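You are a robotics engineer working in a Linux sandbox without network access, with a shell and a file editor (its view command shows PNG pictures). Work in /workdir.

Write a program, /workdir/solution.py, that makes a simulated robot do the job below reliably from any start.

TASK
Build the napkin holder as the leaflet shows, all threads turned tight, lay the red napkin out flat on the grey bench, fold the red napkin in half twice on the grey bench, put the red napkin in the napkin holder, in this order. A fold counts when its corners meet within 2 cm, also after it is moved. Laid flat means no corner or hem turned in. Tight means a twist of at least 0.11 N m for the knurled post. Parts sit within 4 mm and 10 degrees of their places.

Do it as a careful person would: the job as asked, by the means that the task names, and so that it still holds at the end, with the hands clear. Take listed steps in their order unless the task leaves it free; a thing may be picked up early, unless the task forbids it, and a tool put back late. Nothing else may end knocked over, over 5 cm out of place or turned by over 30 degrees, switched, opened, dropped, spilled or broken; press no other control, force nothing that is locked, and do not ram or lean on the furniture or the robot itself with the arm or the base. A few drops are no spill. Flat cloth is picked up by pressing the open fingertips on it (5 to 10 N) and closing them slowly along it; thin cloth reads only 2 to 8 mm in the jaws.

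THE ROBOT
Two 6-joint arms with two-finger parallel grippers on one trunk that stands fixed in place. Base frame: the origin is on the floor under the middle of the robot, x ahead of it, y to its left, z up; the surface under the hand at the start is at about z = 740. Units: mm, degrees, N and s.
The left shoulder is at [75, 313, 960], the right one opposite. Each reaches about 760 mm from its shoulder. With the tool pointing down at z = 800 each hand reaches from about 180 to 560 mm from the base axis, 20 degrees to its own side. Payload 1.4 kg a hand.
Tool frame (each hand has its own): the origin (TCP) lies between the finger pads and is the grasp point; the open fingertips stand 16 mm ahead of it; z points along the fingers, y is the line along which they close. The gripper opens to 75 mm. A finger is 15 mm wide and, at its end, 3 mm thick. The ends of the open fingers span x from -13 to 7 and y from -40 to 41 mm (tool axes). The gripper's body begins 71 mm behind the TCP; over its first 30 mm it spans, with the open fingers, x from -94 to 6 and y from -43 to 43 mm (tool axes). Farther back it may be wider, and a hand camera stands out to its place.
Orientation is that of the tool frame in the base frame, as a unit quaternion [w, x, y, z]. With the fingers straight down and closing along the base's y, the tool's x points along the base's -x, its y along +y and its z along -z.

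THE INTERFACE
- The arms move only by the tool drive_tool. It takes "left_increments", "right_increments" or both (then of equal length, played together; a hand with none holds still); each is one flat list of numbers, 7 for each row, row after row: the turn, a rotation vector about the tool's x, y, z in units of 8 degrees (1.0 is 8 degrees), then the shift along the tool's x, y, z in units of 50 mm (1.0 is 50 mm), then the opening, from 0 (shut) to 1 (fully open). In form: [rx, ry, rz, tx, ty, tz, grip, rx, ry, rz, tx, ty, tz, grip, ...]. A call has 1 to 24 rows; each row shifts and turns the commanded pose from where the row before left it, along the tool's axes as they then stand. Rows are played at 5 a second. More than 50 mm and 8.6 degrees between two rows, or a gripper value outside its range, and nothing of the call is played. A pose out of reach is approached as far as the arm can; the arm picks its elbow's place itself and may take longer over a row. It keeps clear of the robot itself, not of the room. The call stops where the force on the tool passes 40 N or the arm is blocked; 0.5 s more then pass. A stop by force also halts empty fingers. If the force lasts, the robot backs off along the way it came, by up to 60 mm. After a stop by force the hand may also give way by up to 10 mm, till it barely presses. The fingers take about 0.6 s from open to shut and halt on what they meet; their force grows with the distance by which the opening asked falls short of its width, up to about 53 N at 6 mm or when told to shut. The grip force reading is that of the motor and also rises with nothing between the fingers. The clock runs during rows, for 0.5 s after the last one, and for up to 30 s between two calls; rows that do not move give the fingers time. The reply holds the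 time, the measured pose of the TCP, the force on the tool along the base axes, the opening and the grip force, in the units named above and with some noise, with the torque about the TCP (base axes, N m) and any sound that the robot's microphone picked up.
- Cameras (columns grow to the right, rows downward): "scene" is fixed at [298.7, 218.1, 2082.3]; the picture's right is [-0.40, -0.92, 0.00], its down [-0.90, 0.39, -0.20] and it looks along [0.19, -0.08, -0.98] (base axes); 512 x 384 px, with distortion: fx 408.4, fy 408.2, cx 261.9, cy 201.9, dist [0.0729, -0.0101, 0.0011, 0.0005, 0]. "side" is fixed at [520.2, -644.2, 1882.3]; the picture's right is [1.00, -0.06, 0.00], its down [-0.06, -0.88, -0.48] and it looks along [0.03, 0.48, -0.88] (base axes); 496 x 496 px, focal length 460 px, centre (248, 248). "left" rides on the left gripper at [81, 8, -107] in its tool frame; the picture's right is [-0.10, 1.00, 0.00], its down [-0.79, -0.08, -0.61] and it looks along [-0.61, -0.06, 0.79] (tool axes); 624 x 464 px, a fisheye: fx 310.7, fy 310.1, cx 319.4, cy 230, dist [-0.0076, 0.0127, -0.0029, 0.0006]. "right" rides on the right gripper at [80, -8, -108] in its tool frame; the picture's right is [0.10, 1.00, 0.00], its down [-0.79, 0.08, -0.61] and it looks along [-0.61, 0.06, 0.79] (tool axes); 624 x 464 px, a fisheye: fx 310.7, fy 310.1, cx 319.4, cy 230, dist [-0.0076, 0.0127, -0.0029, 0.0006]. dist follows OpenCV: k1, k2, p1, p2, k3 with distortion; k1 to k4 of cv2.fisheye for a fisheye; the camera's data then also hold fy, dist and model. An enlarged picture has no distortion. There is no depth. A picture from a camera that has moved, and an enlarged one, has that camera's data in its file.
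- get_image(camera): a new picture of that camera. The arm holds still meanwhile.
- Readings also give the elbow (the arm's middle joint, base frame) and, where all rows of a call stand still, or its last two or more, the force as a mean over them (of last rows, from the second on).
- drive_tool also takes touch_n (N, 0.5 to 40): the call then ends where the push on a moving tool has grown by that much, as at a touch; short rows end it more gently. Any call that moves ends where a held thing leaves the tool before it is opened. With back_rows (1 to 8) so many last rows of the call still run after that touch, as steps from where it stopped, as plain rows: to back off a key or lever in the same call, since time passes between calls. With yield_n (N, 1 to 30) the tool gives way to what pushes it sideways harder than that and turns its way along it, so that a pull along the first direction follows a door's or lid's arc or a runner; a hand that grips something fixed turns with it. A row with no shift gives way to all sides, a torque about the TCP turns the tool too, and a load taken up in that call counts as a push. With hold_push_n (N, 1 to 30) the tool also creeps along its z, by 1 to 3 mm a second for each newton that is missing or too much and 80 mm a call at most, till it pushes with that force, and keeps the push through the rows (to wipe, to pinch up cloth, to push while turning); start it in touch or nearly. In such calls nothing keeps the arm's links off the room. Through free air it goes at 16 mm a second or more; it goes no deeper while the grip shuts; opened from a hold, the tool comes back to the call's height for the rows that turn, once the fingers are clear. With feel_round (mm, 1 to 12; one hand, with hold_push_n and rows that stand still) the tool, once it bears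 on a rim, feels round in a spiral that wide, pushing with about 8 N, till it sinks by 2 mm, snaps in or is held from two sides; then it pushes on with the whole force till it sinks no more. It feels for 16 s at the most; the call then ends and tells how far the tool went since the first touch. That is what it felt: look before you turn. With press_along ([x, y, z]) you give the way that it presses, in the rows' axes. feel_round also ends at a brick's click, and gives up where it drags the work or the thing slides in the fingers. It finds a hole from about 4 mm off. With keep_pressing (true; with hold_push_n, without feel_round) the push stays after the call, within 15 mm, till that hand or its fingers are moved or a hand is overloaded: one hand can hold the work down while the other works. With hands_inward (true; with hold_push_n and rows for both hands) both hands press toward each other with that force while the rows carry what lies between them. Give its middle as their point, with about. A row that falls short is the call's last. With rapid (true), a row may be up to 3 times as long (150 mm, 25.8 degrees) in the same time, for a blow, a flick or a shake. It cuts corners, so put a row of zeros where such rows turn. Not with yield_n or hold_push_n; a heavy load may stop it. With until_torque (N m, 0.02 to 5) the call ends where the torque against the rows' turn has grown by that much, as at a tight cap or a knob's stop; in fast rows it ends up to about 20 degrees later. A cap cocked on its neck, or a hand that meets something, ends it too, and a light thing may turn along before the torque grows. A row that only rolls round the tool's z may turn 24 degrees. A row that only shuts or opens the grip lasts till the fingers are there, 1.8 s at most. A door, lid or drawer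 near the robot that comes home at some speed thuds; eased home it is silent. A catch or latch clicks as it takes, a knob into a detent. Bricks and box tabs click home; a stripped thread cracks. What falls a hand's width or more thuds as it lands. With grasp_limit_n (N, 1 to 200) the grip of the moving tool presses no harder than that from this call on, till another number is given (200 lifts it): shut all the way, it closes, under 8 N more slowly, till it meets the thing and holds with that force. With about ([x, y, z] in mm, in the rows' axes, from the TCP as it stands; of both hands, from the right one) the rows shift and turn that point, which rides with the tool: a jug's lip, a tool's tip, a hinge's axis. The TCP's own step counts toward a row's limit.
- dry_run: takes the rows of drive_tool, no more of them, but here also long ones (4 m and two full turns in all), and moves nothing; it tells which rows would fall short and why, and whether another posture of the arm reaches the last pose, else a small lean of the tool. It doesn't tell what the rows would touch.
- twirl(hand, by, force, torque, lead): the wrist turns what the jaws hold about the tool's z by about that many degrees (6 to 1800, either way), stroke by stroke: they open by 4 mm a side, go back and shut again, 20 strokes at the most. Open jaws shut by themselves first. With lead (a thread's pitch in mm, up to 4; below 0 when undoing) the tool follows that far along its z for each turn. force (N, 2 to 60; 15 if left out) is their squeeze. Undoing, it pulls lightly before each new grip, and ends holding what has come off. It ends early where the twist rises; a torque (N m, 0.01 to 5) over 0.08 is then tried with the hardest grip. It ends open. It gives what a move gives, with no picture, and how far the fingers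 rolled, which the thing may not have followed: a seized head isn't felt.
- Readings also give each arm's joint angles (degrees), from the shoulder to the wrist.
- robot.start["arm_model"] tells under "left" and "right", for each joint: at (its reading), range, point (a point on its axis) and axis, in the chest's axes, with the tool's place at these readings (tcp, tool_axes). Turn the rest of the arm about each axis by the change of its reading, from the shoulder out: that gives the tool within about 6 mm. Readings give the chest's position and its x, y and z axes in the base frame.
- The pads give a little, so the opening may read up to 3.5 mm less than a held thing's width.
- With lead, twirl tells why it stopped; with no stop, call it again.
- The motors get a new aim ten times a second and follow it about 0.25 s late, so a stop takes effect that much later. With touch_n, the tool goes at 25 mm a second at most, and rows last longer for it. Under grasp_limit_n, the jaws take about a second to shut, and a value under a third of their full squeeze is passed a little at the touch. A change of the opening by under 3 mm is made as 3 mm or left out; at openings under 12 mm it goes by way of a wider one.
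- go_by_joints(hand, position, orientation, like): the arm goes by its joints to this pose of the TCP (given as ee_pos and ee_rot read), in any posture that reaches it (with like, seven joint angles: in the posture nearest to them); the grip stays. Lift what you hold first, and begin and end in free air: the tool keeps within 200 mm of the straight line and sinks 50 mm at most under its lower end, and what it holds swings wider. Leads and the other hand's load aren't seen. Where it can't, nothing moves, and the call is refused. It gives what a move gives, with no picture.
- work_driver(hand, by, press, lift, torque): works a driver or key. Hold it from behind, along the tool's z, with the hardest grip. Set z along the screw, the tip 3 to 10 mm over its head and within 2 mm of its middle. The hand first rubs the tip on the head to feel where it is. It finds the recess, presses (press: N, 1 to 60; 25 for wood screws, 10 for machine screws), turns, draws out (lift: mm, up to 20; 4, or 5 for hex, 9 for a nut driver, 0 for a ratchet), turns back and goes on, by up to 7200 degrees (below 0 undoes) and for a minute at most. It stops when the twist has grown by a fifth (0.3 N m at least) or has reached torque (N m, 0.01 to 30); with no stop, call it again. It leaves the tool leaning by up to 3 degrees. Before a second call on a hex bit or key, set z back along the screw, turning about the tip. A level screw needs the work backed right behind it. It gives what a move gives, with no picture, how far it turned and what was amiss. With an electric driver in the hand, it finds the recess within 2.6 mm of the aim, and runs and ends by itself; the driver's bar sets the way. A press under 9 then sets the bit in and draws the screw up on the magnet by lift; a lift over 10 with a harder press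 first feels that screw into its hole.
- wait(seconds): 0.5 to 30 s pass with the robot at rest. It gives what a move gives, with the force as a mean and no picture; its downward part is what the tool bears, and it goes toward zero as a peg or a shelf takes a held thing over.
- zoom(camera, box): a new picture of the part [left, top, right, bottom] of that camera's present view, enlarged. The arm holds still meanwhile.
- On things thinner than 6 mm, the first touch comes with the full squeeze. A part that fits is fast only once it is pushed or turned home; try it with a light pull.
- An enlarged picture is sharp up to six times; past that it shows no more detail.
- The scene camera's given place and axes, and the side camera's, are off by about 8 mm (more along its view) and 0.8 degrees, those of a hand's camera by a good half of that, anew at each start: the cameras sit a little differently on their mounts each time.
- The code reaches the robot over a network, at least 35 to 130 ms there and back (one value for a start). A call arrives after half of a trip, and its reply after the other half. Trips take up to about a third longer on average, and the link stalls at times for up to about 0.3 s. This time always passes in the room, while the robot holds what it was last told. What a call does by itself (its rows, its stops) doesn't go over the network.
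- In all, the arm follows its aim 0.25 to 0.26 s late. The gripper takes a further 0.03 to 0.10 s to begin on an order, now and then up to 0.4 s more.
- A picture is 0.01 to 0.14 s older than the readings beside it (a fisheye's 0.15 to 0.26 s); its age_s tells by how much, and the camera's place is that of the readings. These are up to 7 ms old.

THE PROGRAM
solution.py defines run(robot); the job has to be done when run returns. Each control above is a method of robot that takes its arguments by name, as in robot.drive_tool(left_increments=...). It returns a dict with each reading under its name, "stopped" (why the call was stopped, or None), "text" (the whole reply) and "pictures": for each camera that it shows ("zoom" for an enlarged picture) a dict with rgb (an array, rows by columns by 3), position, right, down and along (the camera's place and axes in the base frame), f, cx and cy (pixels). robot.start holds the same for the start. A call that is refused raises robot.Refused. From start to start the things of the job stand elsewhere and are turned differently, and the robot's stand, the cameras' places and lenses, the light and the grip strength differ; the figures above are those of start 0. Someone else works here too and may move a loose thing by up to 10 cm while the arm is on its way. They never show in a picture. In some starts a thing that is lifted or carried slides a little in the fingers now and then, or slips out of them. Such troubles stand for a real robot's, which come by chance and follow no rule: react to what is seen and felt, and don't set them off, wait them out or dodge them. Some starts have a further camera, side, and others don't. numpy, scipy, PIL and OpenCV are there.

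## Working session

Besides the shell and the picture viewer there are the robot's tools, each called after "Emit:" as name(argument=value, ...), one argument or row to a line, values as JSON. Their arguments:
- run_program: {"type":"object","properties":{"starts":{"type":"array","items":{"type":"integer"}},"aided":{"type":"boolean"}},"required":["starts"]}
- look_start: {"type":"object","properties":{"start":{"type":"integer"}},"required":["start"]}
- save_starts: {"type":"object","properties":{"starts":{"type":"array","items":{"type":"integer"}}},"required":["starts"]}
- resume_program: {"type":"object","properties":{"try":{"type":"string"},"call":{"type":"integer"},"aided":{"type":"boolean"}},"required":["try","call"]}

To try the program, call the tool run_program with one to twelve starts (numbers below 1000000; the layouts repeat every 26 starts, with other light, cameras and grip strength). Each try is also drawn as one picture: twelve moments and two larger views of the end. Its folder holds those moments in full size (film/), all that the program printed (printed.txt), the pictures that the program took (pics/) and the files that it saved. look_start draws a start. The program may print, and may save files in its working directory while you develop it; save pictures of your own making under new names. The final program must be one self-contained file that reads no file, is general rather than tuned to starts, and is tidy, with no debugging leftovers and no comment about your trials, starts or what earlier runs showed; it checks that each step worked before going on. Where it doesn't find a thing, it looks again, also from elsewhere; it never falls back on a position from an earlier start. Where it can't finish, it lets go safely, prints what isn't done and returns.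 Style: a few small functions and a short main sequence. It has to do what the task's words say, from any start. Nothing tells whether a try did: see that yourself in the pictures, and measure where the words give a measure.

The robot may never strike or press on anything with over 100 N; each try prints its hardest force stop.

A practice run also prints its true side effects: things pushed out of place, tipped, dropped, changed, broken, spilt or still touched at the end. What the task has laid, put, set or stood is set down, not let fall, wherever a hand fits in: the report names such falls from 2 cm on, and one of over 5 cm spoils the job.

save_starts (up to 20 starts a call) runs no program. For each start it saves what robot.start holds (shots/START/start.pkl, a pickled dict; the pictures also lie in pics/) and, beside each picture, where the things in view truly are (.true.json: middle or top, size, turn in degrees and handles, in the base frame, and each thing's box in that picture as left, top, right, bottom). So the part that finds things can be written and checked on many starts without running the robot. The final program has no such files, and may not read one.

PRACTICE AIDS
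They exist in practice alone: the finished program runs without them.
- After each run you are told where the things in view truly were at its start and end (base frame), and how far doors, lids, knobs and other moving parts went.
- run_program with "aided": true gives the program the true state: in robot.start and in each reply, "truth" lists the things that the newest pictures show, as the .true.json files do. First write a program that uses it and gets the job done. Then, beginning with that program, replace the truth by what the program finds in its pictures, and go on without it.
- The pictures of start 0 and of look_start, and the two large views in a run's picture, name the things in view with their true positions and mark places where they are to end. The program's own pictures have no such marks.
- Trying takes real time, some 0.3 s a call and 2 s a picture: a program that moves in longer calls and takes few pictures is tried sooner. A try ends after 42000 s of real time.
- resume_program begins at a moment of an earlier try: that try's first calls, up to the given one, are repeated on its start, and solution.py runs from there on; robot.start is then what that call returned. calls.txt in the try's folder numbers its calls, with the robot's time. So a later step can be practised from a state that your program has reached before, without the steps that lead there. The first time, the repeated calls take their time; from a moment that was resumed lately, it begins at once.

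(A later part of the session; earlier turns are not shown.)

```bash
cd /workdir && grep -v "^STORY" runs/167_start56/log.txt | cut -c1-170 | head -60; echo ======; grep -v "^STORY" runs/167_start65/log.txt | cut -c1-170 | head -50
```

```text
   t0 0.97
   t1 0.96
   t2 holder 0.89
   t3 holder 0.95
   t4 holder 0.93
   t5 holder 0.97
   t6 holder 0.90
   t7 holder 0.98
   t8 board 0.94
   t9 board 0.97
   t10 board 0.95
   t11 board 0.88
   t12 board 0.94
   t13 board 0.80
   t14 board 0.97
   t15 board 0.95
   t16 holder 1.00
   t17 holder 0.96
   t18 holder 1.00
   t19 board 0.95
[checkpoint surveyed: call 61]
surveyed: sim 108 real 109 call 61
   t20 post 0.83 a0
   t21 post 0.96 a0
   drag [-131.   81.   32.] [ 503.4 -434.8  740. ] -65.28790971876903 [ 401.4 -424.1  740. ] -35.644950708365116
   t22 holder 0.97
   dragged True [ 398.  -425.7  740. ] -35.73689473245748
   t23 holder 1.00
   sighted [ 393.1 -427.9  740. ] -37.4829075589904
[checkpoint fit a post: call 94]
   pick left 7.989232531283851 348 29.6
   t24 post 0.99 a0
       err [-2.2  1.4 -1.9] tilt 84/83
   pick left 7.763076333893586 348 29.6
   t25 post 0.86 a0
[checkpoint fit a post: call 108]
   meeting 29.986075399040075 0
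   t26 post 0.97 a0
   t27 post 0.90 a0
       err [-3.4  1.5  1.4] tilt 46/45
[checkpoint fit a post: call 124]
   t28 post 0.86 a0
   t29 holder 1.00
   t30 seat [1.  0.9 1.  0.8 0.9 0.8]
   t31 seat [1.  0.9 1.  0.8 0.9 0.8]
   seen [-0.3  1.5 29.8  0.3 -0.6  0.2] E [-0.7 -1.   0.7] tilt 1/0
   t32 holder 1.00
   t33 seat [1.  0.9 1.  0.7 0.9 0.9]
   t34 seat [1.  0.9 1.  0.7 0.9 0.9]
   seen [-0.3  1.1 17.   0.1 -0.2  0.1] E [-0.5 -1.3  0.9] tilt 0/1
   push post 0 [-1.2  0.   3.6 -0.2  0.3  0.1] [-0.7  0.1  4.7] 5.3 err [-0.4 -2.5 -1.3] tilt 1/0
   stroke 172.5 0.7 0.02 [ 1.4  0.5 -1.6]
   stroke 344.6219232913171 0.84 0.02 [ 0.8  1.3 -0.4]
   stroke 516.7351031375136 0.3 0.01 [0.9 1.5 0.1]
   stroke 689.1007907716469 0.72 0.02 [ 1.8  1.6 -0.7]
   stroke 860.9469207782631 0.97 0.04 [ 0.3  0.9 -1.3]
   stroke 1033.0589878912663 0.65 0.06 [ 0.5  0.9 -0.2]
   [198 stopped] stopped in row 8 (right hand): the torque grew by the amount asked; the commanded pose is now the measured one
   stroke 1101.5033463511504 1.33 0.19 [-0.7  0.6 -0.5]
   stroke 1271.9647040882405 2.76 0.29 [0.1 0.7 0.4]
======
   t0 0.93
   t1 0.98
   t2 holder 0.89
   t3 holder 0.91
   t4 holder 0.91
   t5 holder 0.86
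   t6 holder 0.90
   t7 holder 0.93
   t8 board 0.94
   t9 board 0.96
   t10 board 0.97
   t11 board 0.98
   t12 board 0.97
   t13 board 0.96
   t14 board 0.88
   t15 board 0.97
   t16 holder 0.94
   t17 holder 0.96
   t18 holder 0.95
   t19 board 0.98
[checkpoint surveyed: call 60]
surveyed: sim 108 real 103 call 60
   t20 post 0.61 a7
   t21 post 0.51 a7
   t22 post 0.51 a7
   drag [127.4 -78.9  31.5] [ 528.9 -273.5  740. ] 99.81637239609842 [ 477.2 -380.5  740. ] 103.11623955507964
   t23 holder 0.98
   dragged True [ 475.5 -377.7  740. ] 102.44165048988191
   t24 holder 0.97
   sighted [ 475.2 -368.1  740. ] 101.46919858799583
   pick left 6.289206047267111 336 29.6
   t25 post 0.91 a0
       err [2.1 0.8 0. ] tilt 99/101
   pick left 3.9676556767687075 348 29.6
   t26 post 0.97 a0
[checkpoint fit a post: call 108]
   meeting 30.15605534284289 0
   t27 post 0.95 a0
   t28 post 0.85 a0
       err [-4.   0.6  3.8] tilt 48/48
[checkpoint fit a post: call 127]
   t29 post 0.96 a0
   t30 holder 0.92
   t31 seat [0.9 0.8 0.9 0.8 1.  0.8]
   t32 seat [0.9 0.8 0.9 0.8 1.  0.8]
   seen [ 3.7 -0.5 27.2 -0.4  0.3  0.4] E [0.5 0.3 2.1] tilt 1/0
   t33 holder 0.92
   t34 seat [0.9 0.9 0.9 0.9 1.  0.7]
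   t35 seat [0.9 0.9 0.9 0.9 1.  0.7]
   seen [-0.1  0.6 13.7  0.2  0.1  0.4] E [1.1 0.5 0.6] tilt 0/0
```

```bash
cd /workdir && grep -v "^STORY" runs/167_start56/log.txt | cut -c1-170 | sed -n '61,76p'; echo ======; grep -v "^STORY" runs/167_start65/log.txt | cut -c1-170 | sed -n '58,100p'; cd dev; ../py when.py 167_start56 | cut -c1-150 | head -20; ../py when.py 167_start65 | cut -c1-150 | head -20; cat show.py tr.py
```

```text
   pick left 7.985370732531085 351 29.6
   t35 post 0.36 a7
   t36 post 0.29 a2
   t37 post 0.00 a2
   t38 post 0.00 a2
   t39 post 0.00 a2
Trying again: a post is not where it was.
[checkpoint fit a post: call 222]
   t40 0.97
   t41 0.99
   t42 post 0.00 a2
   t43 post 0.00 a2
   t44 post 0.00 a2
   t45 post 0.00 a2
   t46 post 0.00 a2
   t47 post 0.00 a2
======
   [205 stopped] stopped in row 7 (right hand): the torque grew by the amount asked; the commanded pose is now the measured one
   stroke 1093.5117181001483 2.07 0.22 [-0.8  0.2 -0.5]
   pick left 5.26938932355384 1524 29.6
   t36 post 0.97 a0
       err [-0.3  3.9 -0.1] tilt 84/84
   pick left 4.076453034484468 1512 29.6
Trying again: the left hand missed a post.
[checkpoint fit a post: call 231]
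   t37 0.94
   t38 1.00
   t39 post 0.55 a7
   pick left 5.55021889716614 1518 29.6
   t40 post 0.91 a1
       err [1.8 1.8 1.7] tilt 84/84
   pick left 2.3401183892921367 1886 29.6
   t41 post 0.82 a0
       err [2.6 1.3 2.5] tilt 84/84
   pick left 3.356884361485143 1886 29.6
Trying again: the left hand missed a post.
[checkpoint fit a post: call 252]
   t42 0.91
   t43 1.00
   t44 post 0.61 a7
   pick left 6.0338332978058435 1524 29.6
   t45 post 0.98 a0
       err [ 0.2  4.  -0.7] tilt 84/84
   pick left 5.919450275138535 1512 29.6
Trying again: the left hand missed a post.
[checkpoint fit a post: call 274]
   t46 0.92
   t47 1.00
   t48 post 0.58 a7
   pick left 6.04638274955289 1518 29.6
   t49 post 0.86 a0
       err [1.8 2.4 1.2] tilt 83/84
   pick left 2.2894101958314463 1512 29.6
   t50 post 0.93 a0
       err [ 1.5  2.3 -1.7] tilt 87/84
   pick left 4.778835939678947 1524 29.6
Trying again: the left hand missed a post.
[checkpoint fit a post: call 301]
   t51 0.92
   t52 1.00
0 start wire rail [501. 313. 778.] L [287.8, 426.5, 994.5] R [359.5, -226.9, 980.6]
0 start knurled post [445. 208. 751.] L [287.8, 426.5, 994.5] R [359.5, -226.9, 980.6]
77 drive_tool napkin holder [ 491. -430.  752.] L [194.6, 443.0, 974.8] R [508.2, -279.3, 768.1]
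78 drive_tool napkin holder [ 483. -427.  752.] L [194.5, 443.0, 974.8] R [492.0, -275.6, 767.6]
79 drive_tool napkin holder [ 472. -425.  753.] L [194.5, 443.0, 974.8] R [472.9, -274.3, 767.7]
80 drive_tool napkin holder [ 461. -428.  752.] L [194.5, 443.0, 974.8] R [456.7, -276.8, 767.9]
81 drive_tool napkin holder [ 451. -432.  752.] L [194.5, 443.0, 974.8] R [440.5, -280.0, 768.3]
82 drive_tool napkin holder [ 442. -432.  752.] L [194.5, 443.0, 974.8] R [426.1, -280.6, 767.9]
83 drive_tool napkin holder [ 434. -431.  752.] L [194.5, 443.0, 974.8] R [411.0, -280.1, 768.0]
84 drive_tool napkin holder [ 424. -430.  753.] L [194.4, 443.0, 974.8] R [394.0, -280.0, 768.2]
85 drive_tool napkin holder [ 417. -429.  752.] L [194.4, 443.0, 974.8] R [381.6, -279.8, 768.3]
86 drive_tool napkin holder [ 408. -429.  752.] L [194.4, 443.0, 974.8] R [366.4, -280.5, 768.5]
87 drive_tool napkin holder [ 398. -428.  752.] L [194.5, 442.9, 974.8] R [349.4, -281.1, 768.2]
88 drive_tool napkin holder [ 389. -427.  752.] L [194.4, 442.9, 974.8] R [335.5, -280.2, 768.3]
89 drive_tool napkin holder [ 387. -426.  753.] L [194.4, 442.9, 974.8] R [331.4, -279.3, 768.5]
106 drive_tool knurled post [441. 209. 813.] L [433.2, 223.5, 819.8] R [199.1, -462.9, 974.9]
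109 drive_tool knurled post [334.  34. 860.] L [322.8, 45.0, 858.0] R [199.1, -462.9, 975.0]
125 drive_tool knurled post [ 412. -271.  839.] L [195.8, 444.0, 970.9] R [410.3, -272.3, 857.2]
126 drive_tool knurled post [ 416. -281.  844.] L [195.8, 444.1, 970.9] R [414.1, -282.0, 861.2]
130 drive_tool knurled post [ 415. -286.  812.] L [327.1, -128.8, 882.2] R [413.0, -286.1, 828.4]
0 start wire rail [545. 354. 778.] L [312.8, 539.3, 959.7] R [304.8, -137.8, 1008.1]
0 start knurled post [415. 379. 760.] L [312.8, 539.3, 959.7] R [304.8, -137.8, 1008.1]
81 drive_tool napkin holder [ 511. -274.  752.] L [198.3, 462.6, 977.6] R [562.2, -137.3, 774.8]
82 drive_tool napkin holder [ 502. -291.  752.] L [198.3, 462.6, 977.6] R [555.7, -157.1, 775.8]
83 drive_tool napkin holder [ 493. -309.  752.] L [198.3, 462.6, 977.6] R [546.4, -175.6, 775.5]
84 drive_tool napkin holder [ 487. -321.  752.] L [198.2, 462.6, 977.6] R [541.6, -188.4, 776.4]
85 drive_tool napkin holder [ 482. -331.  752.] L [198.2, 462.6, 977.6] R [534.8, -200.0, 775.7]
86 drive_tool napkin holder [ 475. -344.  752.] L [198.2, 462.6, 977.6] R [527.5, -214.1, 775.6]
87 drive_tool napkin holder [ 468. -357.  752.] L [198.2, 462.6, 977.6] R [519.1, -228.1, 775.3]
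88 drive_tool napkin holder [ 467. -361.  752.] L [198.2, 462.6, 977.6] R [518.3, -231.9, 775.3]
106 drive_tool knurled post [554. 464. 814.] L [564.6, 444.6, 824.5] R [190.7, -472.6, 976.0]
109 drive_tool knurled post [379.  61. 967.] L [368.2, 73.8, 955.5] R [190.6, -472.6, 976.0]
110 drive_tool knurled post [331.  38. 917.] L [326.2, 54.8, 903.1] R [190.6, -472.7, 976.1]
128 drive_tool knurled post [ 355. -423.  837.] L [195.1, 462.5, 977.0] R [354.5, -431.7, 862.1]
129 drive_tool knurled post [ 350. -439.  839.] L [195.0, 462.5, 977.0] R [348.9, -448.5, 864.0]
134 drive_tool knurled post [ 351. -440.  806.] L [369.7, -264.1, 863.5] R [350.3, -450.7, 830.8]
135 drive_tool knurled post [ 350. -442.  803.] L [369.7, -264.1, 863.5] R [349.0, -452.6, 827.4]
138 drive_tool knurled post [ 354. -444.  805.] L [369.8, -264.2, 863.6] R [353.2, -452.9, 830.8]
144 drive_tool knurled post [ 350. -447.  795.] L [369.8, -264.2, 863.6] R [348.8, -457.6, 820.1]
145 drive_tool knurled post [ 349. -446.  792.] L [369.8, -264.3, 863.6] R [348.0, -456.5, 816.5]
from util import *
C=calls(sys.argv[1]); off=int(sys.argv[2].split('+')[0]) if '+' in sys.argv[2] else 0
for n in sys.argv[2:]:
    if '+' in n: continue
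    name,a,r=C[int(n)-off]
    print(n,name,{k:(len(v)//7 if 'incr' in k else v) for k,v in a.items()})
    t=r['text']; 
    print('   ',' | '.join(l for l in t.split('\n') if not l.startswith(('truth','chest','left_elbow','right_elbow')))[:1100])
# tr.py RUN_start first last : fingertip, width, force per call
from util import *
import re,sys
np.set_printoptions(precision=1,suppress=True,linewidth=200)
run,a,b=sys.argv[1],int(sys.argv[2]),int(sys.argv[3])
C=calls(run); k=max(int(x) for x in re.findall(r'call (\d+)\]',open(f'/workdir/runs/{run}/log.txt').read()) if int(x)<=a)
room=ck(run,k); rig=room.rig
for i in range(a,b+1):
    nm,arg,r=C[i]
    if 'left_ee_pos' not in r or nm in('get_image','zoom'): continue
    s=f'{i} {nm[:5]} {[len(v)//7 for v in arg.values() if isinstance(v,list)][:1]}'
    for h in rig.hands:
        h.update(r); s+=f' | {carry(h.pose,FINGERTIPS)} w{h.width} g{h.squeeze:.0f} F{h.force.round()}'
    t=[t for t in r.get('truth',[]) if t['name']=='red napkin']
    print(s,'STOP' if r['stopped'] else '', r.get('heard') or '')
```

```bash
cd /workdir/dev && ../py when.py 167_start56 | cut -c1-150 | tail -n +21 | tail -8; ../py tr.py 167_start56 208 222 | cut -c1-150; ../py tr.py 167_start65 214 231 | cut -c1-75;  ../py tr.py 167_start65 243 252 | cut -c1-75; ls ../runs/167_start65 | grep -E "^t3[4-9]|^t4[01]"; ../py - <<'E'
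from util import *
for run in ('167_start56','167_start65'):
    last=None
    for i,(n,a,r) in enumerate(calls(run)[:260]):
        t=[np.round(t.get('centre',t.get('middle',t.get('top')))).tolist() for t in r.get('truth',[]) if t['name']=='knurled post']
        if t and (i<3 or 204<i<232 or 100<i<112) and t!=last: print(run,i,n,t); last=t
E
```

```text
144 drive_tool knurled post [ 417. -286.  790.] L [327.0, -128.7, 882.0] R [415.1, -286.0, 806.8]
146 drive_tool knurled post [ 418. -284.  791.] L [327.0, -128.7, 881.9] R [415.5, -284.2, 807.2]
149 drive_tool knurled post [ 419. -286.  783.] L [326.8, -128.7, 881.6] R [415.9, -286.3, 798.7]
216 drive_tool knurled post [254. 225. 751.] L [326.3, 248.0, 832.7] R [197.3, -463.9, 976.7]
217 get_image knurled post [245. 219. 752.] L [326.3, 248.0, 832.7] R [197.3, -463.9, 976.7]
218 zoom knurled post [241. 210. 751.] L [326.3, 248.0, 832.7] R [197.3, -463.9, 976.7]
219 zoom knurled post [163. 176. 642.] L [326.3, 248.0, 832.7] R [197.3, -463.9, 976.7]
220 zoom knurled post [  7. 160.  57.] L [326.3, 248.0, 832.7] R [197.3, -463.9, 976.7]
208 drive [9] | [201.6 445.9 963.3] w75.0 g0 F[-0.  0.  0.] | [ 424.4 -289.7  786.5] w35.4 g0 F[ 6.  1. -1.]  
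209 drive [1] | [201.4 446.1 963.3] w75.0 g0 F[-0.  0. -1.] | [ 427.2 -288.   787.8] w35.4 g0 F[ 2.  0. -1.]  
210 drive [2] | [201.4 446.1 963.3] w75.0 g0 F[-0.  0. -0.] | [ 426.8 -287.7  787.8] w23.2 g58 F[ 2. -0. -0.]  
211 drive [3] | [201.4 446.1 963.3] w75.0 g0 F[ 0. -1.  1.] | [ 426.2 -287.8  787.8] w23.2 g58 F[-2. -0. -0.]  
212 drive [2] | [201.4 446.1 963.3] w75.0 g0 F[-0. -1. -0.] | [ 425.8 -286.6  787.6] w23.0 g58 F[-6. -1. -0.]  
213 drive [2] | [201.4 446.1 963.3] w75.0 g0 F[ 0. -0.  0.] | [ 425.4 -286.5  787.8] w33.0 g0 F[-0.  0. -1.]  
214 drive [1] | [201.4 446.1 963.3] w75.0 g0 F[-0.  1. -1.] | [ 425.8 -285.3  831.4] w33.0 g0 F[-1. -1. -3.]  
215 drive [17] | [201.4 446.1 963.3] w75.0 g0 F[ 0. -0.  0.] | [ 201.4 -472.4  963. ] w33.0 g0 F[ 4. -3.  1.]  
216 drive [9] | [330.3 251.8 819.9] w46.0 g0 F[-2.  0.  1.] | [ 200.7 -472.8  962.8] w33.0 g0 F[ 1. -1.  0.]  
214 drive [2] | [201.6 472.2 963.2] w74.8 g0 F[-0. -0. -0.] | [ 358.7 -455.
215 drive [1] | [201.6 472.2 963.2] w74.8 g0 F[-1. -1. -0.] | [ 357.9 -454.
216 drive [13] | [201.6 472.2 963.2] w74.8 g0 F[ 0. -0.  1.] | [ 199.8 -470
217 drive [8] | [403.3 358.2 821.5] w45.6 g0 F[-1.  1.  0.] | [ 199.7 -470.
220 drive [1] | [411.2 374.4 784. ] w29.6 g0 F[-1.  0. -0.] | [ 199.7 -470.
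221 drive [1] | [408.2 372.9 780.5] w29.6 g0 F[ 3. -0. -2.] | [ 199.7 -470.
222 drive [1] | [405.9 374.  780.9] w29.6 g0 F[ 8. -0. -2.] | [ 199.7 -470.
223 drive [1] | [405.8 372.9 781.2] w29.6 g0 F[ 0.  0. -1.] | [ 199.7 -470.
224 drive [3] | [409.6 379.4 761.6] w29.6 g0 F[-0. -1.  2.] | [ 199.6 -470.
225 drive [1] | [410.3 379.4 757.5] w29.6 g0 F[-2. -0.  2.] | [ 199.6 -470.
226 drive [1] | [410.6 379.4 757.7] w29.6 g0 F[ 4. -1.  2.] | [ 199.6 -470.
227 drive [1] | [410.5 380.  757.6] w29.6 g0 F[ 5. -1.  3.] | [ 199.6 -470.
228 drive [1] | [410.3 379.9 757.3] w29.6 g0 F[-0. -1.  5.] | [ 199.6 -470.
229 drive [2] | [411.1 381.5 757.6] w19.2 g53 F[-0. -1.  5.] | [ 199.6 -470
230 drive [2] | [410.9 382.9 757.4] w30.0 g0 F[-3. -1.  6.] | [ 199.6 -470.
231 drive [2] | [402.1 363.7 822.8] w30.0 g0 F[ 3.  2. -2.] | [ 199.6 -470.
244 drive [12] | [373.1 377.1 803.3] w46.0 g0 F[0. 1. 2.] | [ 199.4 -470.9 
247 drive [2] | [409.5 374.  776.7] w30.0 g0 F[-3.  1.  3.] | [ 199.4 -470.
248 drive [3] | [430.  375.6 761.5] w30.0 g0 F[-2. -1.  3.] | [ 199.4 -470.
249 drive [1] | [430.1 374.2 759.4] w30.0 g0 F[-2. -0.  1.] | [ 199.4 -470.
250 drive [2] | [432.2 375.  761. ] w22.8 g53 F[-0.  1.  2.] | [ 199.4 -470
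251 drive [2] | [431.7 375.  759.9] w30.0 g0 F[-1. -0. -0.] | [ 199.4 -470.
252 drive [2] | [381.9 378.9 804.7] w30.0 g0 F[ 4. -0. -5.] | [ 199.4 -470.
167_start56 0 start [[305.0, 249.0, 757.0], [445.0, 208.0, 751.0]]
167_start56 106 drive_tool [[305.0, 249.0, 757.0], [441.0, 209.0, 813.0]]
167_start56 109 drive_tool [[305.0, 249.0, 757.0], [334.0, 34.0, 860.0]]
167_start56 205 drive_tool [[305.0, 249.0, 757.0], [418.0, -284.0, 780.0]]
167_start56 216 drive_tool [[254.0, 225.0, 751.0], [418.0, -284.0, 780.0]]
167_start56 217 get_image [[245.0, 219.0, 752.0], [418.0, -284.0, 780.0]]
167_start56 218 zoom [[241.0, 210.0, 751.0], [418.0, -284.0, 780.0]]
167_start56 219 zoom [[163.0, 176.0, 642.0], [418.0, -284.0, 780.0]]
167_start56 220 zoom [[7.0, 160.0, 57.0], [418.0, -284.0, 780.0]]
167_start65 0 start [[559.0, 469.0, 758.0], [415.0, 379.0, 760.0]]
167_start65 105 drive_tool [[559.0, 470.0, 757.0], [415.0, 379.0, 760.0]]
167_start65 106 drive_tool [[554.0, 464.0, 814.0], [415.0, 379.0, 760.0]]
167_start65 109 drive_tool [[379.0, 61.0, 967.0], [415.0, 379.0, 760.0]]
167_start65 110 drive_tool [[331.0, 38.0, 917.0], [415.0, 379.0, 760.0]]
167_start65 205 drive_tool [[352.0, -447.0, 780.0], [415.0, 379.0, 760.0]]
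167_start65 229 drive_tool [[352.0, -447.0, 780.0], [415.0, 378.0, 761.0]]
167_start65 230 drive_tool [[352.0, -447.0, 780.0], [415.0, 378.0, 760.0]]
```

```bash
cd /workdir/dev && ../py - <<'E'
from util import *
C=calls('167_start65'); ims=[];lab=[]
for i,(n,a,r) in enumerate(C):
    if i>215 and n=='get_image' and a['camera']=='left' and len(ims)<8: ims.append(r['pictures']['left']['rgb'][40:400,130:490]); lab.append(str(i))
    if i>215 and r.get('left_grasp_force',0)>30 and n=='drive_tool': print(i,r['left_grip_width'],np.round(r['left_ee_pos']),readpose(r,'left')[:3,2].round(2),readpose(r,'left')[:3,0].round(2))
mont(ims,'/workdir/a.png',4,1.2,lab)
print([ {k:v for k,v in t.items() if k!='box'} for t in C[0][2]['truth'] if t['name']=='knurled post'])
E
sed -n '1,75p' ../src/e_parts.py
```

```text
229 19.2 [401. 379. 768.] [ 0.08  0.27 -0.96] [-0.99  0.12 -0.05]
250 22.8 [416. 377. 757.] [ 0.75 -0.02 -0.66] [-0.66  0.03 -0.75]
272 19.6 [402. 377. 768.] [ 0.05  0.23 -0.97] [-1.   -0.   -0.05]
299 19.2 [403. 374. 769.] [-0.03  0.32 -0.95] [-1.   -0.06  0.01]
339 20.0 [400. 373. 767.] [ 0.04  0.18 -0.98] [-0.99 -0.09 -0.06]
361 20.8 [402. 372. 768.] [ 0.03 -0.1  -0.99] [-0.99 -0.12 -0.01]
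383 20.0 [403. 370. 765.] [ 0.31  0.22 -0.93] [-0.94 -0.07 -0.33]
408 19.6 [402. 368. 769.] [ 0.    0.29 -0.96] [-0.99 -0.16 -0.05]
430 19.6 [403. 367. 770.] [-0.06  0.25 -0.97] [-0.98 -0.22  0.01]
[{'name': 'knurled post', 'centre': [559.0, 469.0, 758.0], 'size': [25.0, 25.0, 56.0], 'yaw': 120.0, 'tilt': 101, 'foot_top_z': [740.0, 775.0]}, {'name': 'knurled post', 'centre': [415.0, 379.0, 760.0], 'size': [25.0, 25.0, 56.0], 'yaw': 112.0, 'tilt': 84, 'foot_top_z': [742.0, 777.0]}]


# ---------------------------------------------------------------- the parts

def grips_along(place, width, spins=(0,), leans=(0,), depth=4.0):
    """(Tool pose, width, depth) of grips across a rod or edge that runs along the place's y, `depth` ahead of the TCP."""
    return [(place @ turn(Y, spin) @ turn(X, lean) @ turn(Z, yaw) @ DOWN @ shift(z=-depth), width, depth)
            for spin in spins for lean in leans for yaw in (90, -90)]


class Kind:
    """A sort of part. Its frame has its foot at the origin and z up as it stands in the holder."""

    def __init__(self, name, solids, hulls, grips, last_grips, turns, rests, mouth):
        self.name, self.solids, self.hulls, self.rests, self.mouth = name, solids, hulls, rests, mouth
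        self.look, self.points = solids[0].look, np.concatenate([s.points for s in solids])
        self.middle = (self.points.min(0) + self.points.max(0)) / 2
        self.balls = np.array([[*carry(centre, p), max(radius, 3)] for centre, half, radius in hulls
                               for p in box(*(np.linspace(-h, h, int(h / 6) + 1 + (h > 3)) * (h > 3) for h in half))])
        grips = last_grips + [(grip, width, depth) for grip, width, depth in grips if ball_gap(
            place_balls(grip, hand_balls(width)), self.balls + np.outer(self.balls[:, 3] > width / 2 + 2, (0, 0, 0, 4))) > -1.5]
        self.grips, self.widths, self.depths = (np.array(column) for column in zip(*grips))
        self.last = len(last_grips)
        self.turns = np.array([turn(Z, a) for a in turns])


def post_kind():
    solids = [Solid(rod((0, 0, 0), (0, 0, 42), 7.8), "dark"), Solid(rod((0, 0, 42), (0, 0, 55.8), 12.3), "dark")]
    hulls = [(shift(z=24), (0, 0, 16), 8), (shift(z=49), (0, 0, 0), 13)]
    spins = range(0, 360, 15)
    grips = [g for z, depth in ((10, 9), (18, 9), (26, 9), (13, 13), (24, 13))
             for g in grips_along(shift(z=z) @ turn(X, 90), 15.6, range(0, 360, 10), (0, 15, -15, 30, -30, 45, -45), depth)]
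    grips += grips_along(shift(z=48) @ turn(X, 90), 24.8, spins, (0, -20, 20, -40), 10)
    last = [(shift(z=52) @ turn(Z, a) @ DOWN, 24.8, 0) for a in spins]
    rests = [shift(z=13) @ turn(Y, 85) @ shift(z=-28), shift(z=2), shift(z=58) @ turn(Y, 180)]
    return Kind("post", solids, hulls, grips, last, spins, rests, STUD_TOP - HOLDER_TOP)


def rail_wire():
    bend = np.radians(np.linspace(0, 90, 5))
    half = np.r_[[[0, SOCKET_Y, 0]], np.c_[0 * bend, SOCKET_Y - 14 + 14 * np.cos(bend), 42 + 14 * np.sin(bend)]]
    return np.r_[half, half[::-1] * [1, -1, 1]]


WIRE = rail_wire()


def rail_kind():
    solids = [Solid(rod(a, b, 2.9, 10), "dark") for a, b in zip(WIRE, WIRE[1:])]
    hulls = [(shift(z=56), (0, 76, 0), 3)] + [(shift(y=y, z=27), (0, 0, 24), 3) for y in (-SOCKET_Y, SOCKET_Y)]
    grips = [g for y in (-52, 52) for g in grips_along(shift(y=y, z=56), 6, (0, 20, -20, 40, -40), (0, 20, -20, 35, -35, 50, -50))]
    grips += [g for y in (-52, 52, -62, 62, -26, 26, 0) for g in grips_along(shift(y=y, z=56), 6, (90, -90, 70, -70, 110, -110), (0, 20, -20, 35, -35), 13)]
    last = grips_along(shift(z=56), 6, (0, 7, -7, 14, -14), (0, 15, -15, 30, -30, 42, -42))
    rests = [shift(z=3) @ turn(Y, 90) @ shift(z=-28)]
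    return Kind("rail", solids, hulls, grips, last, (0, 180), rests, SOCKET_TOP - HOLDER_TOP)


def plate_kind():
    solids = [Solid((box((-1, 1), (-34, 34), (1, 39))[:, None] + unit(box(*[(-1, 0, 1)] * 3))).reshape(-1, 3), "teal")]
    hulls = [(shift(z=20), (0, 33, 18), 2)]
    grips = [g for s in (1, -1) for g in grips_along(shift(y=25 * s, z=32), 4, (0,), np.array((0, 15, 30, 45, 60, 75)) * -s, 10)]
    grips += [g for y in (-24, 24) for g in grips_along(shift(y=y, z=20), 40, (90, -90), (0, 15, -15, 30, -30), 14)]
    last = [g for y in (0, 8, -8, 18, -18) for g in grips_along(shift(y=y, z=30), 4, (0,), (0, 15, -15, 30, -30, 45, -45), 6)]
    rests = [shift(z=2) @ turn(Y, 90) @ shift(z=-20)]
    return Kind("name plate", solids, hulls, grips, last, (0, 180), rests, SLOT_TOP - HOLDER_TOP)


POST, RAIL, PLATE = post_kind(), rail_kind(), plate_kind()


class Part:
    """One part: where it is, its seat in the holder's frame, and its stand, if it has one, in the board's."""

    def __init__(self, kind, seat, stand=None):
        self.kind, self.seat, self.stand, self.balls = kind, seat, stand, kind.balls
```

View /workdir/a.png

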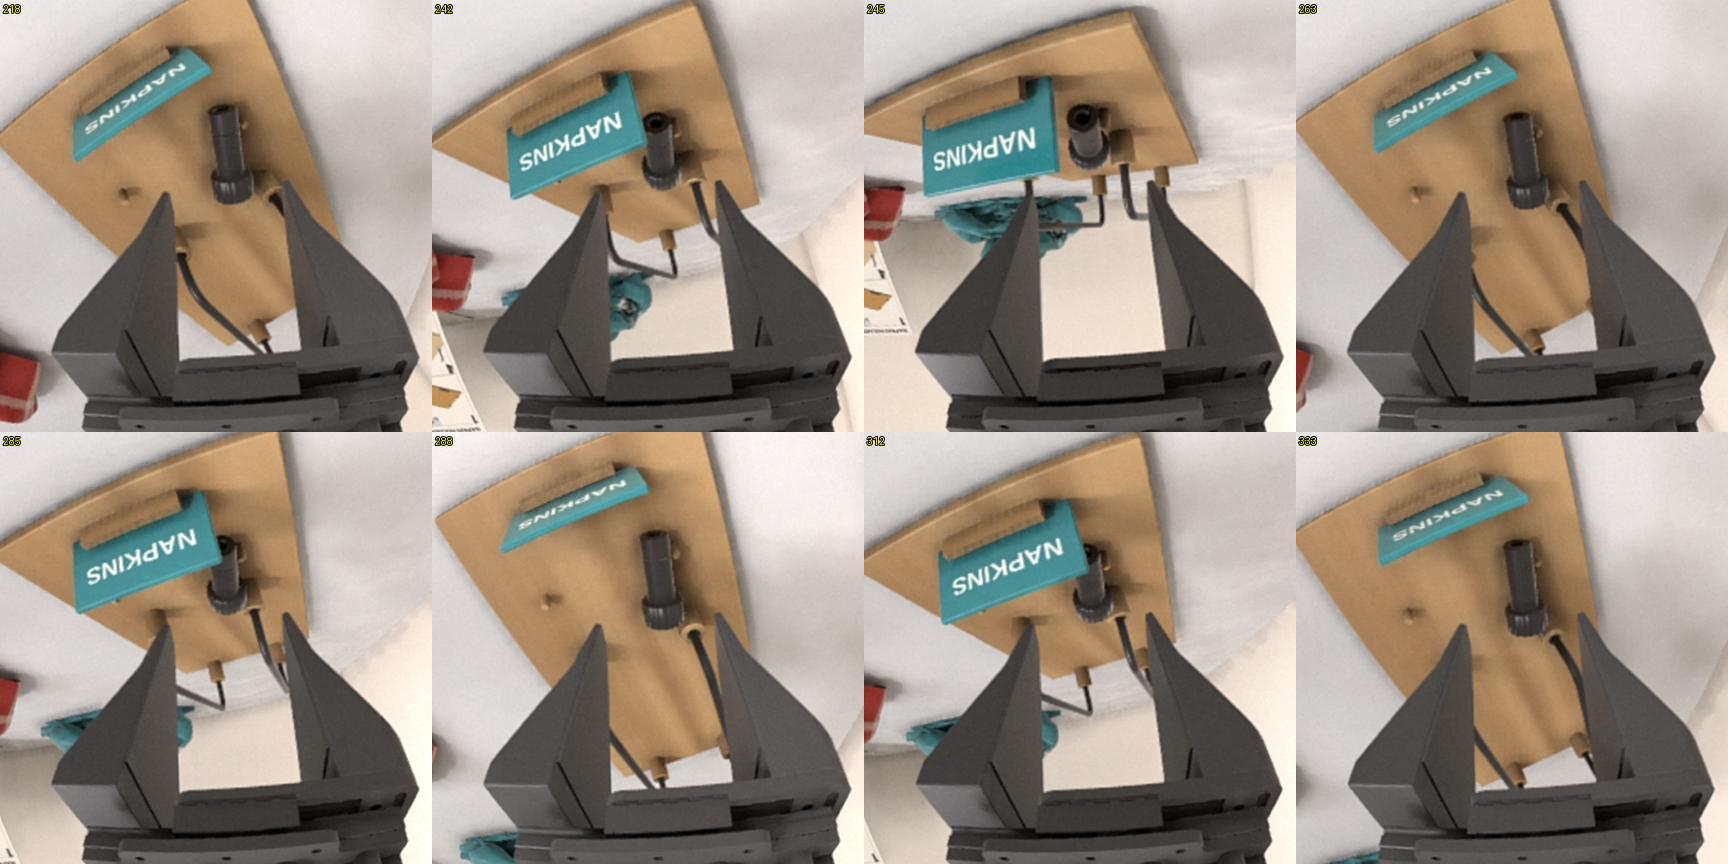

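```bash
cd /workdir && sed -n '1,65p' src/a_zshapes.py; sed -n '12,65p' src/c_plan.py
```

```text
# ---------------------------------------------------------------- shapes

FINGERTIPS = np.array([0.0, 0.0, 16.0])
FINGER_TIP = np.array([[6.0, 0.3, 16], [-5.7, 0.3, 16], [6.0, 2.8, 16], [-5.7, 2.8, 16], [6.55, 0.3, 12.1], [6.55, 3.2, 12.1],
                       [6.56, 0.3, -11.3], [6.56, 7.4, -11.3], [-26.8, 0.3, -11.3]])
FINGER_ROOT = np.r_[FINGER_TIP[-3:], [[6.7, 5.1, -53], [6.7, 24.8, -53], [-52.4, 5.1, -44.1]]]


def gripper(width, look=None):
    """The hand as its own camera sees it."""
    fingers = [Solid((part + [0, width / 2, 0]) * [1, s, 1], look) for s in (1, -1) for part in (FINGER_TIP, FINGER_ROOT)]
    return fingers + [Solid(box((-60, 10), (-width / 2 - 32, width / 2 + 32), (-100, -52)))]


BENCH_SIZE = np.array([790.0, 1190.0])
HOLDER_HALF, HOLDER_TOP = 142.0, 12.0
BOARD_HALF, BOARD_TOP = np.array([75.0, 150.0]), 9.0
SOCKET_X, SOCKET_Y, SOCKET_TOP = 131.0, 81.0, 25.0
STUD_X, STUD_Y, STUD_TOP = 60.0, 131.0, 22.0
SLOT_Y, SLOT_TOP = -130.5, 25.0

HOLDER = ([Solid(box((-HOLDER_HALF, HOLDER_HALF), (-HOLDER_HALF, HOLDER_HALF), (4, HOLDER_TOP)), "wood", hides=False),
           Solid(box((-40, 40), (SLOT_Y - 6.5, SLOT_Y + 6.5), (HOLDER_TOP, SLOT_TOP)), "dark")]
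          + [Solid(rod((x, y, HOLDER_TOP), (x, y, SOCKET_TOP), 8, 8))
             for x in (-SOCKET_X, SOCKET_X) for y in (-SOCKET_Y, SOCKET_Y)])
STUDS = [Solid(np.r_[rod((x, STUD_Y, HOLDER_TOP), (x, STUD_Y, STUD_TOP - 1), 3), rod((x, STUD_Y, STUD_TOP - 1), (x, STUD_Y, STUD_TOP), 2)], "metal")
         for x in (-STUD_X, STUD_X)]
RIMS = [Solid(rod((x, y, SOCKET_TOP - 0.3), (x, y, SOCKET_TOP), 6.8), "metal") for x in (-SOCKET_X, SOCKET_X) for y in (-SOCKET_Y, SOCKET_Y)]
BOARD = [Solid(box((-BOARD_HALF[0], BOARD_HALF[0]), (-BOARD_HALF[1], BOARD_HALF[1]), (0, BOARD_TOP)), "wood", hides=False)]
BOARD += [Solid(rod((x, y, BOARD_TOP), (x, y, 31), 9, 8)) for x in (-35, 35) for y in (-22, 140)]
BOARD += [Solid(box((-24, 24), (-135, -121), (BOARD_TOP, 22)))]


class Block:
    """An obstacle: a box about a pose, grown by a radius."""

    def __init__(self, centre, half, radius=0.0):
        self.back, self.half, self.radius = inv(centre), np.asarray(half, float), radius
        self.centre, self.reach = at(centre), norm(self.half) + radius

    def distance(self, points):
        over = np.abs(carry(self.back, points)) - self.half
        return norm(np.maximum(over, 0)) + np.minimum(over.max(-1), 0) - self.radius


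def capsule(a, b, radius):
    a, b = np.asarray(a, float), np.asarray(b, float)
    return Block(frame((a + b) / 2, b - a, np.eye(3)[np.abs(b - a).argmin()]), (0, 0, norm(b - a) / 2), radius)


@functools.lru_cache(64)
def hand_balls(width):
    """Balls (centre, radius) that cover the hand and wrist, in the tool's frame."""
    balls = []
    for z, low, thick in ((14, -7, 3), (7, -12, 4.5), (0, -17, 5.5), (-10, -25, 7.5), (-20, -33, 11.5),
                          (-32, -42, 16), (-46, -56, 22), (-60, -92, 25)):
        radius = thick / 2
        for x in np.linspace(low + radius, 7 - radius, int((7 - low) / max(thick, 7)) + 2):
            balls += [(x, s * (width / 2 + radius), z, radius) for s in (1, -1)]
    balls += [(x, y, -84, 17) for x in (-76, -44, -12) for y in (-30, 0, 30)]
    balls += [(-44, 0, z, 34) for z in (-115, -145)] + [(-44, 0, -180, 46), (-44, 0, -225, 50)]
    balls += [(x, 0, -120, 10) for x in (10, 30, 50, 70)] + [(90, 0, -118, 28)]
    return np.array(balls)
class Room:
    """What is known of the bench and the things on it."""

    def __init__(self, robot):
        self.rig = Rig(robot)
        self.bench = self.holder = self.board = None
        self.parts, self.heap, self.clutter = [], [], []
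        self.mishaps, self.chance = 0, np.random.default_rng(0)

    def whims(self, shape):
        """Random additions to the scores of plans, so that after mishaps other plans get their turn."""
        return self.chance.normal(0, min(self.mishaps, 4), shape)

    def fixtures(self):
        """The bench, and walls that may stand beside and behind it."""
        x, y = BENCH_SIZE / 2
        return [Block(self.bench @ shift(z=-200), (x, y, 200)), Block(self.bench @ shift(y=y + 215), (2000, 200, 2000)),
                Block(self.bench @ shift(x=x + 200), (200, 2000, 2000))]

    def obstacles(self, without=()):
        blocks = self.fixtures() + self.heap + self.clutter
        if self.holder is not None:
            blocks += [Block(self.holder, (HOLDER_HALF, HOLDER_HALF, HOLDER_TOP)), Block(self.board, (*BOARD_HALF, BOARD_TOP))]
            blocks += [capsule(*carry(self.board, [(x, y, 5), (x, y, 24)]), 8) for x in (-35, 35) for y in (-22, 140)]
            blocks += [capsule(*carry(self.holder, [(x, y, 5), (x, y, SOCKET_TOP - 6)]), 7)
                       for x in (-SOCKET_X, SOCKET_X) for y in (-SOCKET_Y, SOCKET_Y)]
            blocks += [Block(self.holder @ shift(y=SLOT_Y), (39, 6, SLOT_TOP)), Block(self.board @ shift(y=-128), (24, 7, 22))]
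            blocks += [Block(self.holder @ shift(x, STUD_Y), (0, 0, STUD_TOP - 3), 3) for x in (-STUD_X, STUD_X)]
            blocks += [Block(self.board @ shift(x, -75), (0, 0, 16), 3) for x in (-41, 41)]
        for part in self.parts:
            if part not in without and part.pose is not None:
                blocks += part.blocks()
        return blocks

    def clearance(self, hand, tools, width=None, without=(), other=None, load=True):
        """For each tool pose, the least distance from the hand and its load to anything else."""
        tools = np.asarray(tools).reshape(-1, 4, 4)
        balls = hand_balls(hand.opening if width is None else width)
        if hand.part is not None and load:
            balls = np.r_[balls, place_balls(hand.grasp, hand.part.balls)]
        points, least = place_balls(tools, balls)[..., :3], trunk_gap(hand, tools, balls)
        for block in self.obstacles([*without, hand.part]):
            near = norm(tools[:, :3, 3] - block.centre) < block.reach + 340
            if near.any():
                least[near] = np.minimum(least[near], (block.distance(points[near]) - balls[:, 3]).min(1))
        partner = self.rig.other(hand)
        if other is not False:
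            theirs = arm_balls(partner, partner.aim if other is None else other) + [0, 0, 0, 20]
            theirs = theirs[theirs[:, 3] > 29]
            least = np.minimum(least, (norm(points[:, balls[:, 3] > 9, None] - theirs[:, :3])
                                       - balls[balls[:, 3] > 9, 3:] - theirs[:, 3]).min((1, 2)))
        return least
```

```bash
cd /workdir && grep -v "^STORY" runs/167_start66/log.txt | awk '/fit a name plate/{p=1} p' | grep -v "holder [01]" | cut -c1-135 | head -64
```

```text
[checkpoint fit a name plate: call 560]
   meeting 12.307312257416584 12
   t97 name plate 0.59 a7
   t98 name plate 0.62 a7
   t99 name plate 0.67 a7
       err [  5.3 -10.5   2.8] tilt 18/16
[checkpoint fit a name plate: call 581]
   t100 name plate 0.75 a7
   t102 seat [1.  1.  0.9 0.7 0.6 0.5]
   t103 seat [1.  1.  0.9 0.7 0.6 0.5]
   seen [-1.   3.  27.3 -2.9 -0.4  0.2] E [-0.8 11.5  1.3] tilt 3/3
   t105 seat [1.  1.  0.9 0.8 0.4 0.3]
   t106 seat [1.  1.  0.9 0.8 0.4 0.3]
   seen [-0.6  0.2 18.4 -0.2 -0.3 -0.2] E [-0.1 11.3  1.4] tilt 0/1
   push name plate 0 [-1.9 -4.6 12.2 -1.4  0.4  0.1] [-1.1 -0.2  4.3] 13.7 err [6.9 3.7 4. ] tilt 2/2
   t108 seat [1.  1.  0.9 0.7 0.4 0.3]
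   t109 seat [1.  1.  0.9 0.7 0.4 0.3]
   seen [-0.  -0.3 19.3  0.1  0.1 -0.1] E [-0.  11.6  1.3] tilt 0/0
   push name plate 1 [-1.3 -3.8 11.9 -1.6  0.4  0.3] [2.2 0.3 4.7] 13.6 err [6.3 3.9 3.4] tilt 3/2
   push name plate 2 [-1.  -0.1 12.1 -1.2  0.3  0.2] [1.9 1.  4.2] 13.6 err [6.3 3.7 3.5] tilt 2/2
   push name plate 3 [-1.2 -5.4 12.6 -0.8  0.3  0.3] [0.5 0.6 5.4] 14.6 err [6.3 3.2 3.1] tilt 2/1
   t111 seat [1.  1.  0.9 0.7 0.4 0.3]
   t112 seat [1.  1.  0.9 0.7 0.4 0.3]
   seen [-0.8 -0.1 18.6  0.  -0.1 -0.1] E [-0.8 11.9  1.6] tilt 0/0
   push name plate 4 [-0.7  3.1 12.1 -1.3  0.4  0.2] [1.6 2.6 5.4] 13.9 err [6.5 2.6 3.6] tilt 2/2
   push name plate 5 [-1.4 -8.3 12.5 -1.   0.6  0.2] [ 0.8 -0.7  5.2] 14.4 err [6.2 4.  3.2] tilt 2/1
   push name plate 6 [-0.7 -3.4 11.9 -1.7  1.   0.2] [0.4 1.3 5.6] 13.9 err [6.5 3.1 3.5] tilt 3/2
   t114 seat [1.  1.  0.9 0.7 0.5 0.4]
   t115 seat [1.  1.  0.9 0.7 0.5 0.4]
   seen [-0.5 -0.5 18.8  0.1  0.2 -0.2] E [-0.5 11.4  1.8] tilt 0/0
   push name plate 7 [ 0.5 -1.4 12.4 -1.1  0.4  0.1] [0.  0.2 6.8] 14.8 err [7.1 3.  3.9] tilt 2/1
   push name plate 8 [-2.3  0.7 13.5 -0.4  0.2  0.2] [0.5 0.5 6.5] 15.8 err [6.6 3.1 4. ] tilt 2/1
   push name plate 9 [-2.4  0.8 13.1 -0.5  0.3 -0.1] [ 1.8  1.4 12. ] 17.4 err [6.7 3.2 3.6] tilt 2/1
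   t117 seat [1.  1.  0.9 0.7 0.8 0.3]
   t118 seat [1.  1.  0.9 0.7 0.8 0.3]
   seen [-1.2  1.1 18.3 -0.1  0.1 -0.1] E [-0.1 11.4  1.3] tilt 0/0
   push name plate 10 [-1.8 -4.1 12.2 -1.2  0.2  0.3] [ 0.  -0.4  4.9] 14.0 err [6.6 3.8 2.8] tilt 2/1
   push name plate 11 [-1.3 -5.4 12.4 -1.3  0.6  0.1] [-0.8  0.1  5.4] 14.3 err [6.5 3.4 2.9] tilt 2/1
   [720 stopped] stopped in row 1 (right hand): the held thing left the tool; the commanded pose is now the measured one
Trying again: a name plate does not go into its seat.
[checkpoint fit a name plate: call 720]
   t119 0.75
   t120 1.00
   t121 0.48
   t122 1.00
Trying again: a name plate slipped out of the right hand.
[checkpoint fit a name plate: call 733]
   t123 0.76
   t124 1.00
   t125 0.47
   t126 1.00
   t127 name plate 0.00 a2
   t128 name plate 0.00 a2
   t129 name plate 0.32 a7
   t130 name plate 0.20 a2
   t131 name plate 0.33 a7
   t132 name plate 0.22 a2
   t133 name plate 0.24 a2
   t134 name plate 0.26 a2
   t135 name plate 0.09 a2
   t136 name plate 0.09 a2
   t137 name plate 0.22 a2
   t138 name plate 0.00 a2
   t139 name plate 0.00 a2
```

```bash
cd /workdir/dev && ../py - <<'E'
from fake import *
run='167_start65'; room=setup(run,231); part=[p for p in room.parts if not p.fast][0]; hand=room.rig.left
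print('post in board',carry(inv(room.board)@part.pose,np.array([[0,0,0],[0,0,56.]])))
m,o=pick_margins(room,hand,part); z=carry(POST.grips,FINGERTIPS)[:,2] if 0 else (POST.grips@np.r_[FINGERTIPS,1])[:,2]
for lo in range(0,60,4):
    s=(z>=lo)&(z<lo+4)
    if s.any(): n=np.flatnonzero(s)[m[s].argmax()]; print(lo,round(m[n],1),n,POST.widths[n],POST.depths[n],carry(inv(room.board)@part.pose@POST.grips[n],FINGERTIPS))
for n in (1512,1524,1886): print(n,m[n],z[n],carry(inv(room.board)@part.pose@POST.grips[n],FINGERTIPS))
C=calls(run)
for i,px in ((218,[(229,135),(123,196)]),(288,[(675-432,552-432),(545-432,603-432)])):
    hand.update(C[i-1][2]); v=View(C[i][2]['pictures']['left']); v=hand.mounted(v) or v
    b=sight_board(room,v)[1]
    print([carry(inv(b),v.on_level(np.array(px)/1.2+(130,40),h)) for h in (757,)])
E
sed -n '75,200p' ../src/e_parts.py | grep -n "def " ; grep -n "def match" -A42 ../src/e_parts.py; ls ../runs/167_start66 | grep -E "^t(9[6-9]|10[0-6])"
```

```text
post in board [[-35.2  -91.05  16.87]
 [-15.71 -38.87  22.69]]
4 -inf 32 15.6 9 [-38.6  -82.97  18.3 ]
8 -0.6 324 15.6 9 [-30.01 -81.62  11.12]
12 2.5 1512 15.6 13 [-31.4  -78.35  15.37]
16 -1.0 742 15.6 9 [-28.35 -73.72  11.79]
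20 -0.5 758 15.6 9 [-28.21 -70.17  13.12]
24 6.0 1087 15.6 9 [-24.96 -64.6   13.05]
28 6.0 1090 15.6 9 [-24.43 -63.08  13.92]
36 -inf 0 24.8 0 [-22.67 -57.51  20.61]
44 -16.3 2114 24.8 10 [-19.66 -47.45  16.08]
48 3.4 2116 24.8 10 [-18.24 -43.63  16.51]
1512 2.4611096199496245 13.0 [-31.4  -78.35  15.37]
1524 0.46303516846592174 13.0 [-31.86 -78.2   15.57]
1886 -1.281336771906389 26.121320343559642 [-26.28 -66.42  17.49]
[array([[-30.16, -72.62,  16.49],
       [ 40.23, -77.57,  16.56]])]
[array([[-40.25, -75.67,  17.13],
       [ 40.84, -76.14,  17.07]])]
4:    def blocks(self):
8:    def middle(self):
12:def list_parts(room):
23:def shaded(plan, view, balls):
33:def bench_plan(room, view, z, cell):
43:def disc(radius):
47:def heap_blocks(plan, mask, height):
58:def find_clutter(room):
72:def template(kind, lying, ray, cell):
84:def likeness(room, plan, look):
95:def spots(room, part, view):
116:def bedded(room, kind, where):
222:def match(room, part, near, mm, degrees, axes=np.eye(4)):
223-    """How well a picture shows a part near its pose, which is doubtful by so much along and about the axes; and the pose that fits best."""
224-    middle, chance = pose(part.middle, axes), np.random.default_rng(0)
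225-    camera = [near.tool, near.hand.mount] if near.hand else [near.pose]
226-    hiding, reach = screens(room, near, camera, part), 2 * np.max(mm) * near.focal[0] / norm(part.middle - at(near.pose))
227-    whole = len(Sight(near, camera, [part.pose], part.kind.solids).contour(4.0)[0])
228-    best = (0.0, part.pose)
229-    for attempt in range(8):
230-        guess = Unknown(middle, mm, degrees)
231-        guess.step = chance.normal(0, 0.6 * (attempt > 1), 6)
232-        sight = Sight(near, camera, [guess, inv(middle) @ part.pose], part.kind.solids, hiding)
233-        share = fit([sight], [guess], np.geomspace(np.clip(reach / (3 if attempt else 1), 6, 90), 2, 10))
234-        share *= min(1, sight.expected / max(40, 0.2 * whole))
235-        if share > best[0]:
236-            best = (share, resolve(sight.body))
237-        if best[0] > 0.8 or (attempt > 1 and best[0] < 0.3):
238-            break
239-    trace(sight, f"{part.kind.name} {best[0]:.2f} a{attempt}")
240-    return best
241-
242-
243-def measure(room, part, view, mm, degrees, axes=np.eye(4), least=0.62):
244-    """Correct a part's pose from a picture; tells whether it was seen."""
245-    share, found = match(room, part, enlarge(room, view, part, 2 * np.max(mm) + 3), mm, degrees, axes)
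246-    if share > least:
247-        part.pose = found
248-        print("      ", truth_of(room, part))
249-    return share > least
250-
251-
252-def sight_board(room, view):
253-    """How well a hand's camera shows the parts board about where it lay, and the pose that fits best."""
254-    camera, board = [view.tool, view.hand.mount], Unknown(room.board, (9, 9, 4), (1.5, 1.5, 2.5))
255-    sight = Sight(view, camera, [board], BOARD, own_hand(view, camera) + [([board, p.stand], p.kind.solids) for p in room.parts if p.on_board])
256-    share = fit([sight], [board], WIDE_SEARCH)
257-    trace(sight, f"board {share:.2f}")
258-    return share, board.value
259-
260-
261-def right_way_up(view, plate):
262-    """Of the two poses that fit a name plate's outline, the one with the pale lettering in its upper half."""
263-    lettering = box((0,), np.linspace(-24, 24, 25), np.linspace(23, 30, 6))
264-    return min((plate, plate @ shift(z=40) @ turn(X, 180)), key=lambda t: sample(tone(view, "teal"), view.project(carry(t, lettering))[None]).mean())
t100.jpg
t101.jpg
t102.jpg
t103.jpg
t104.jpg
t105.jpg
t106.jpg
```

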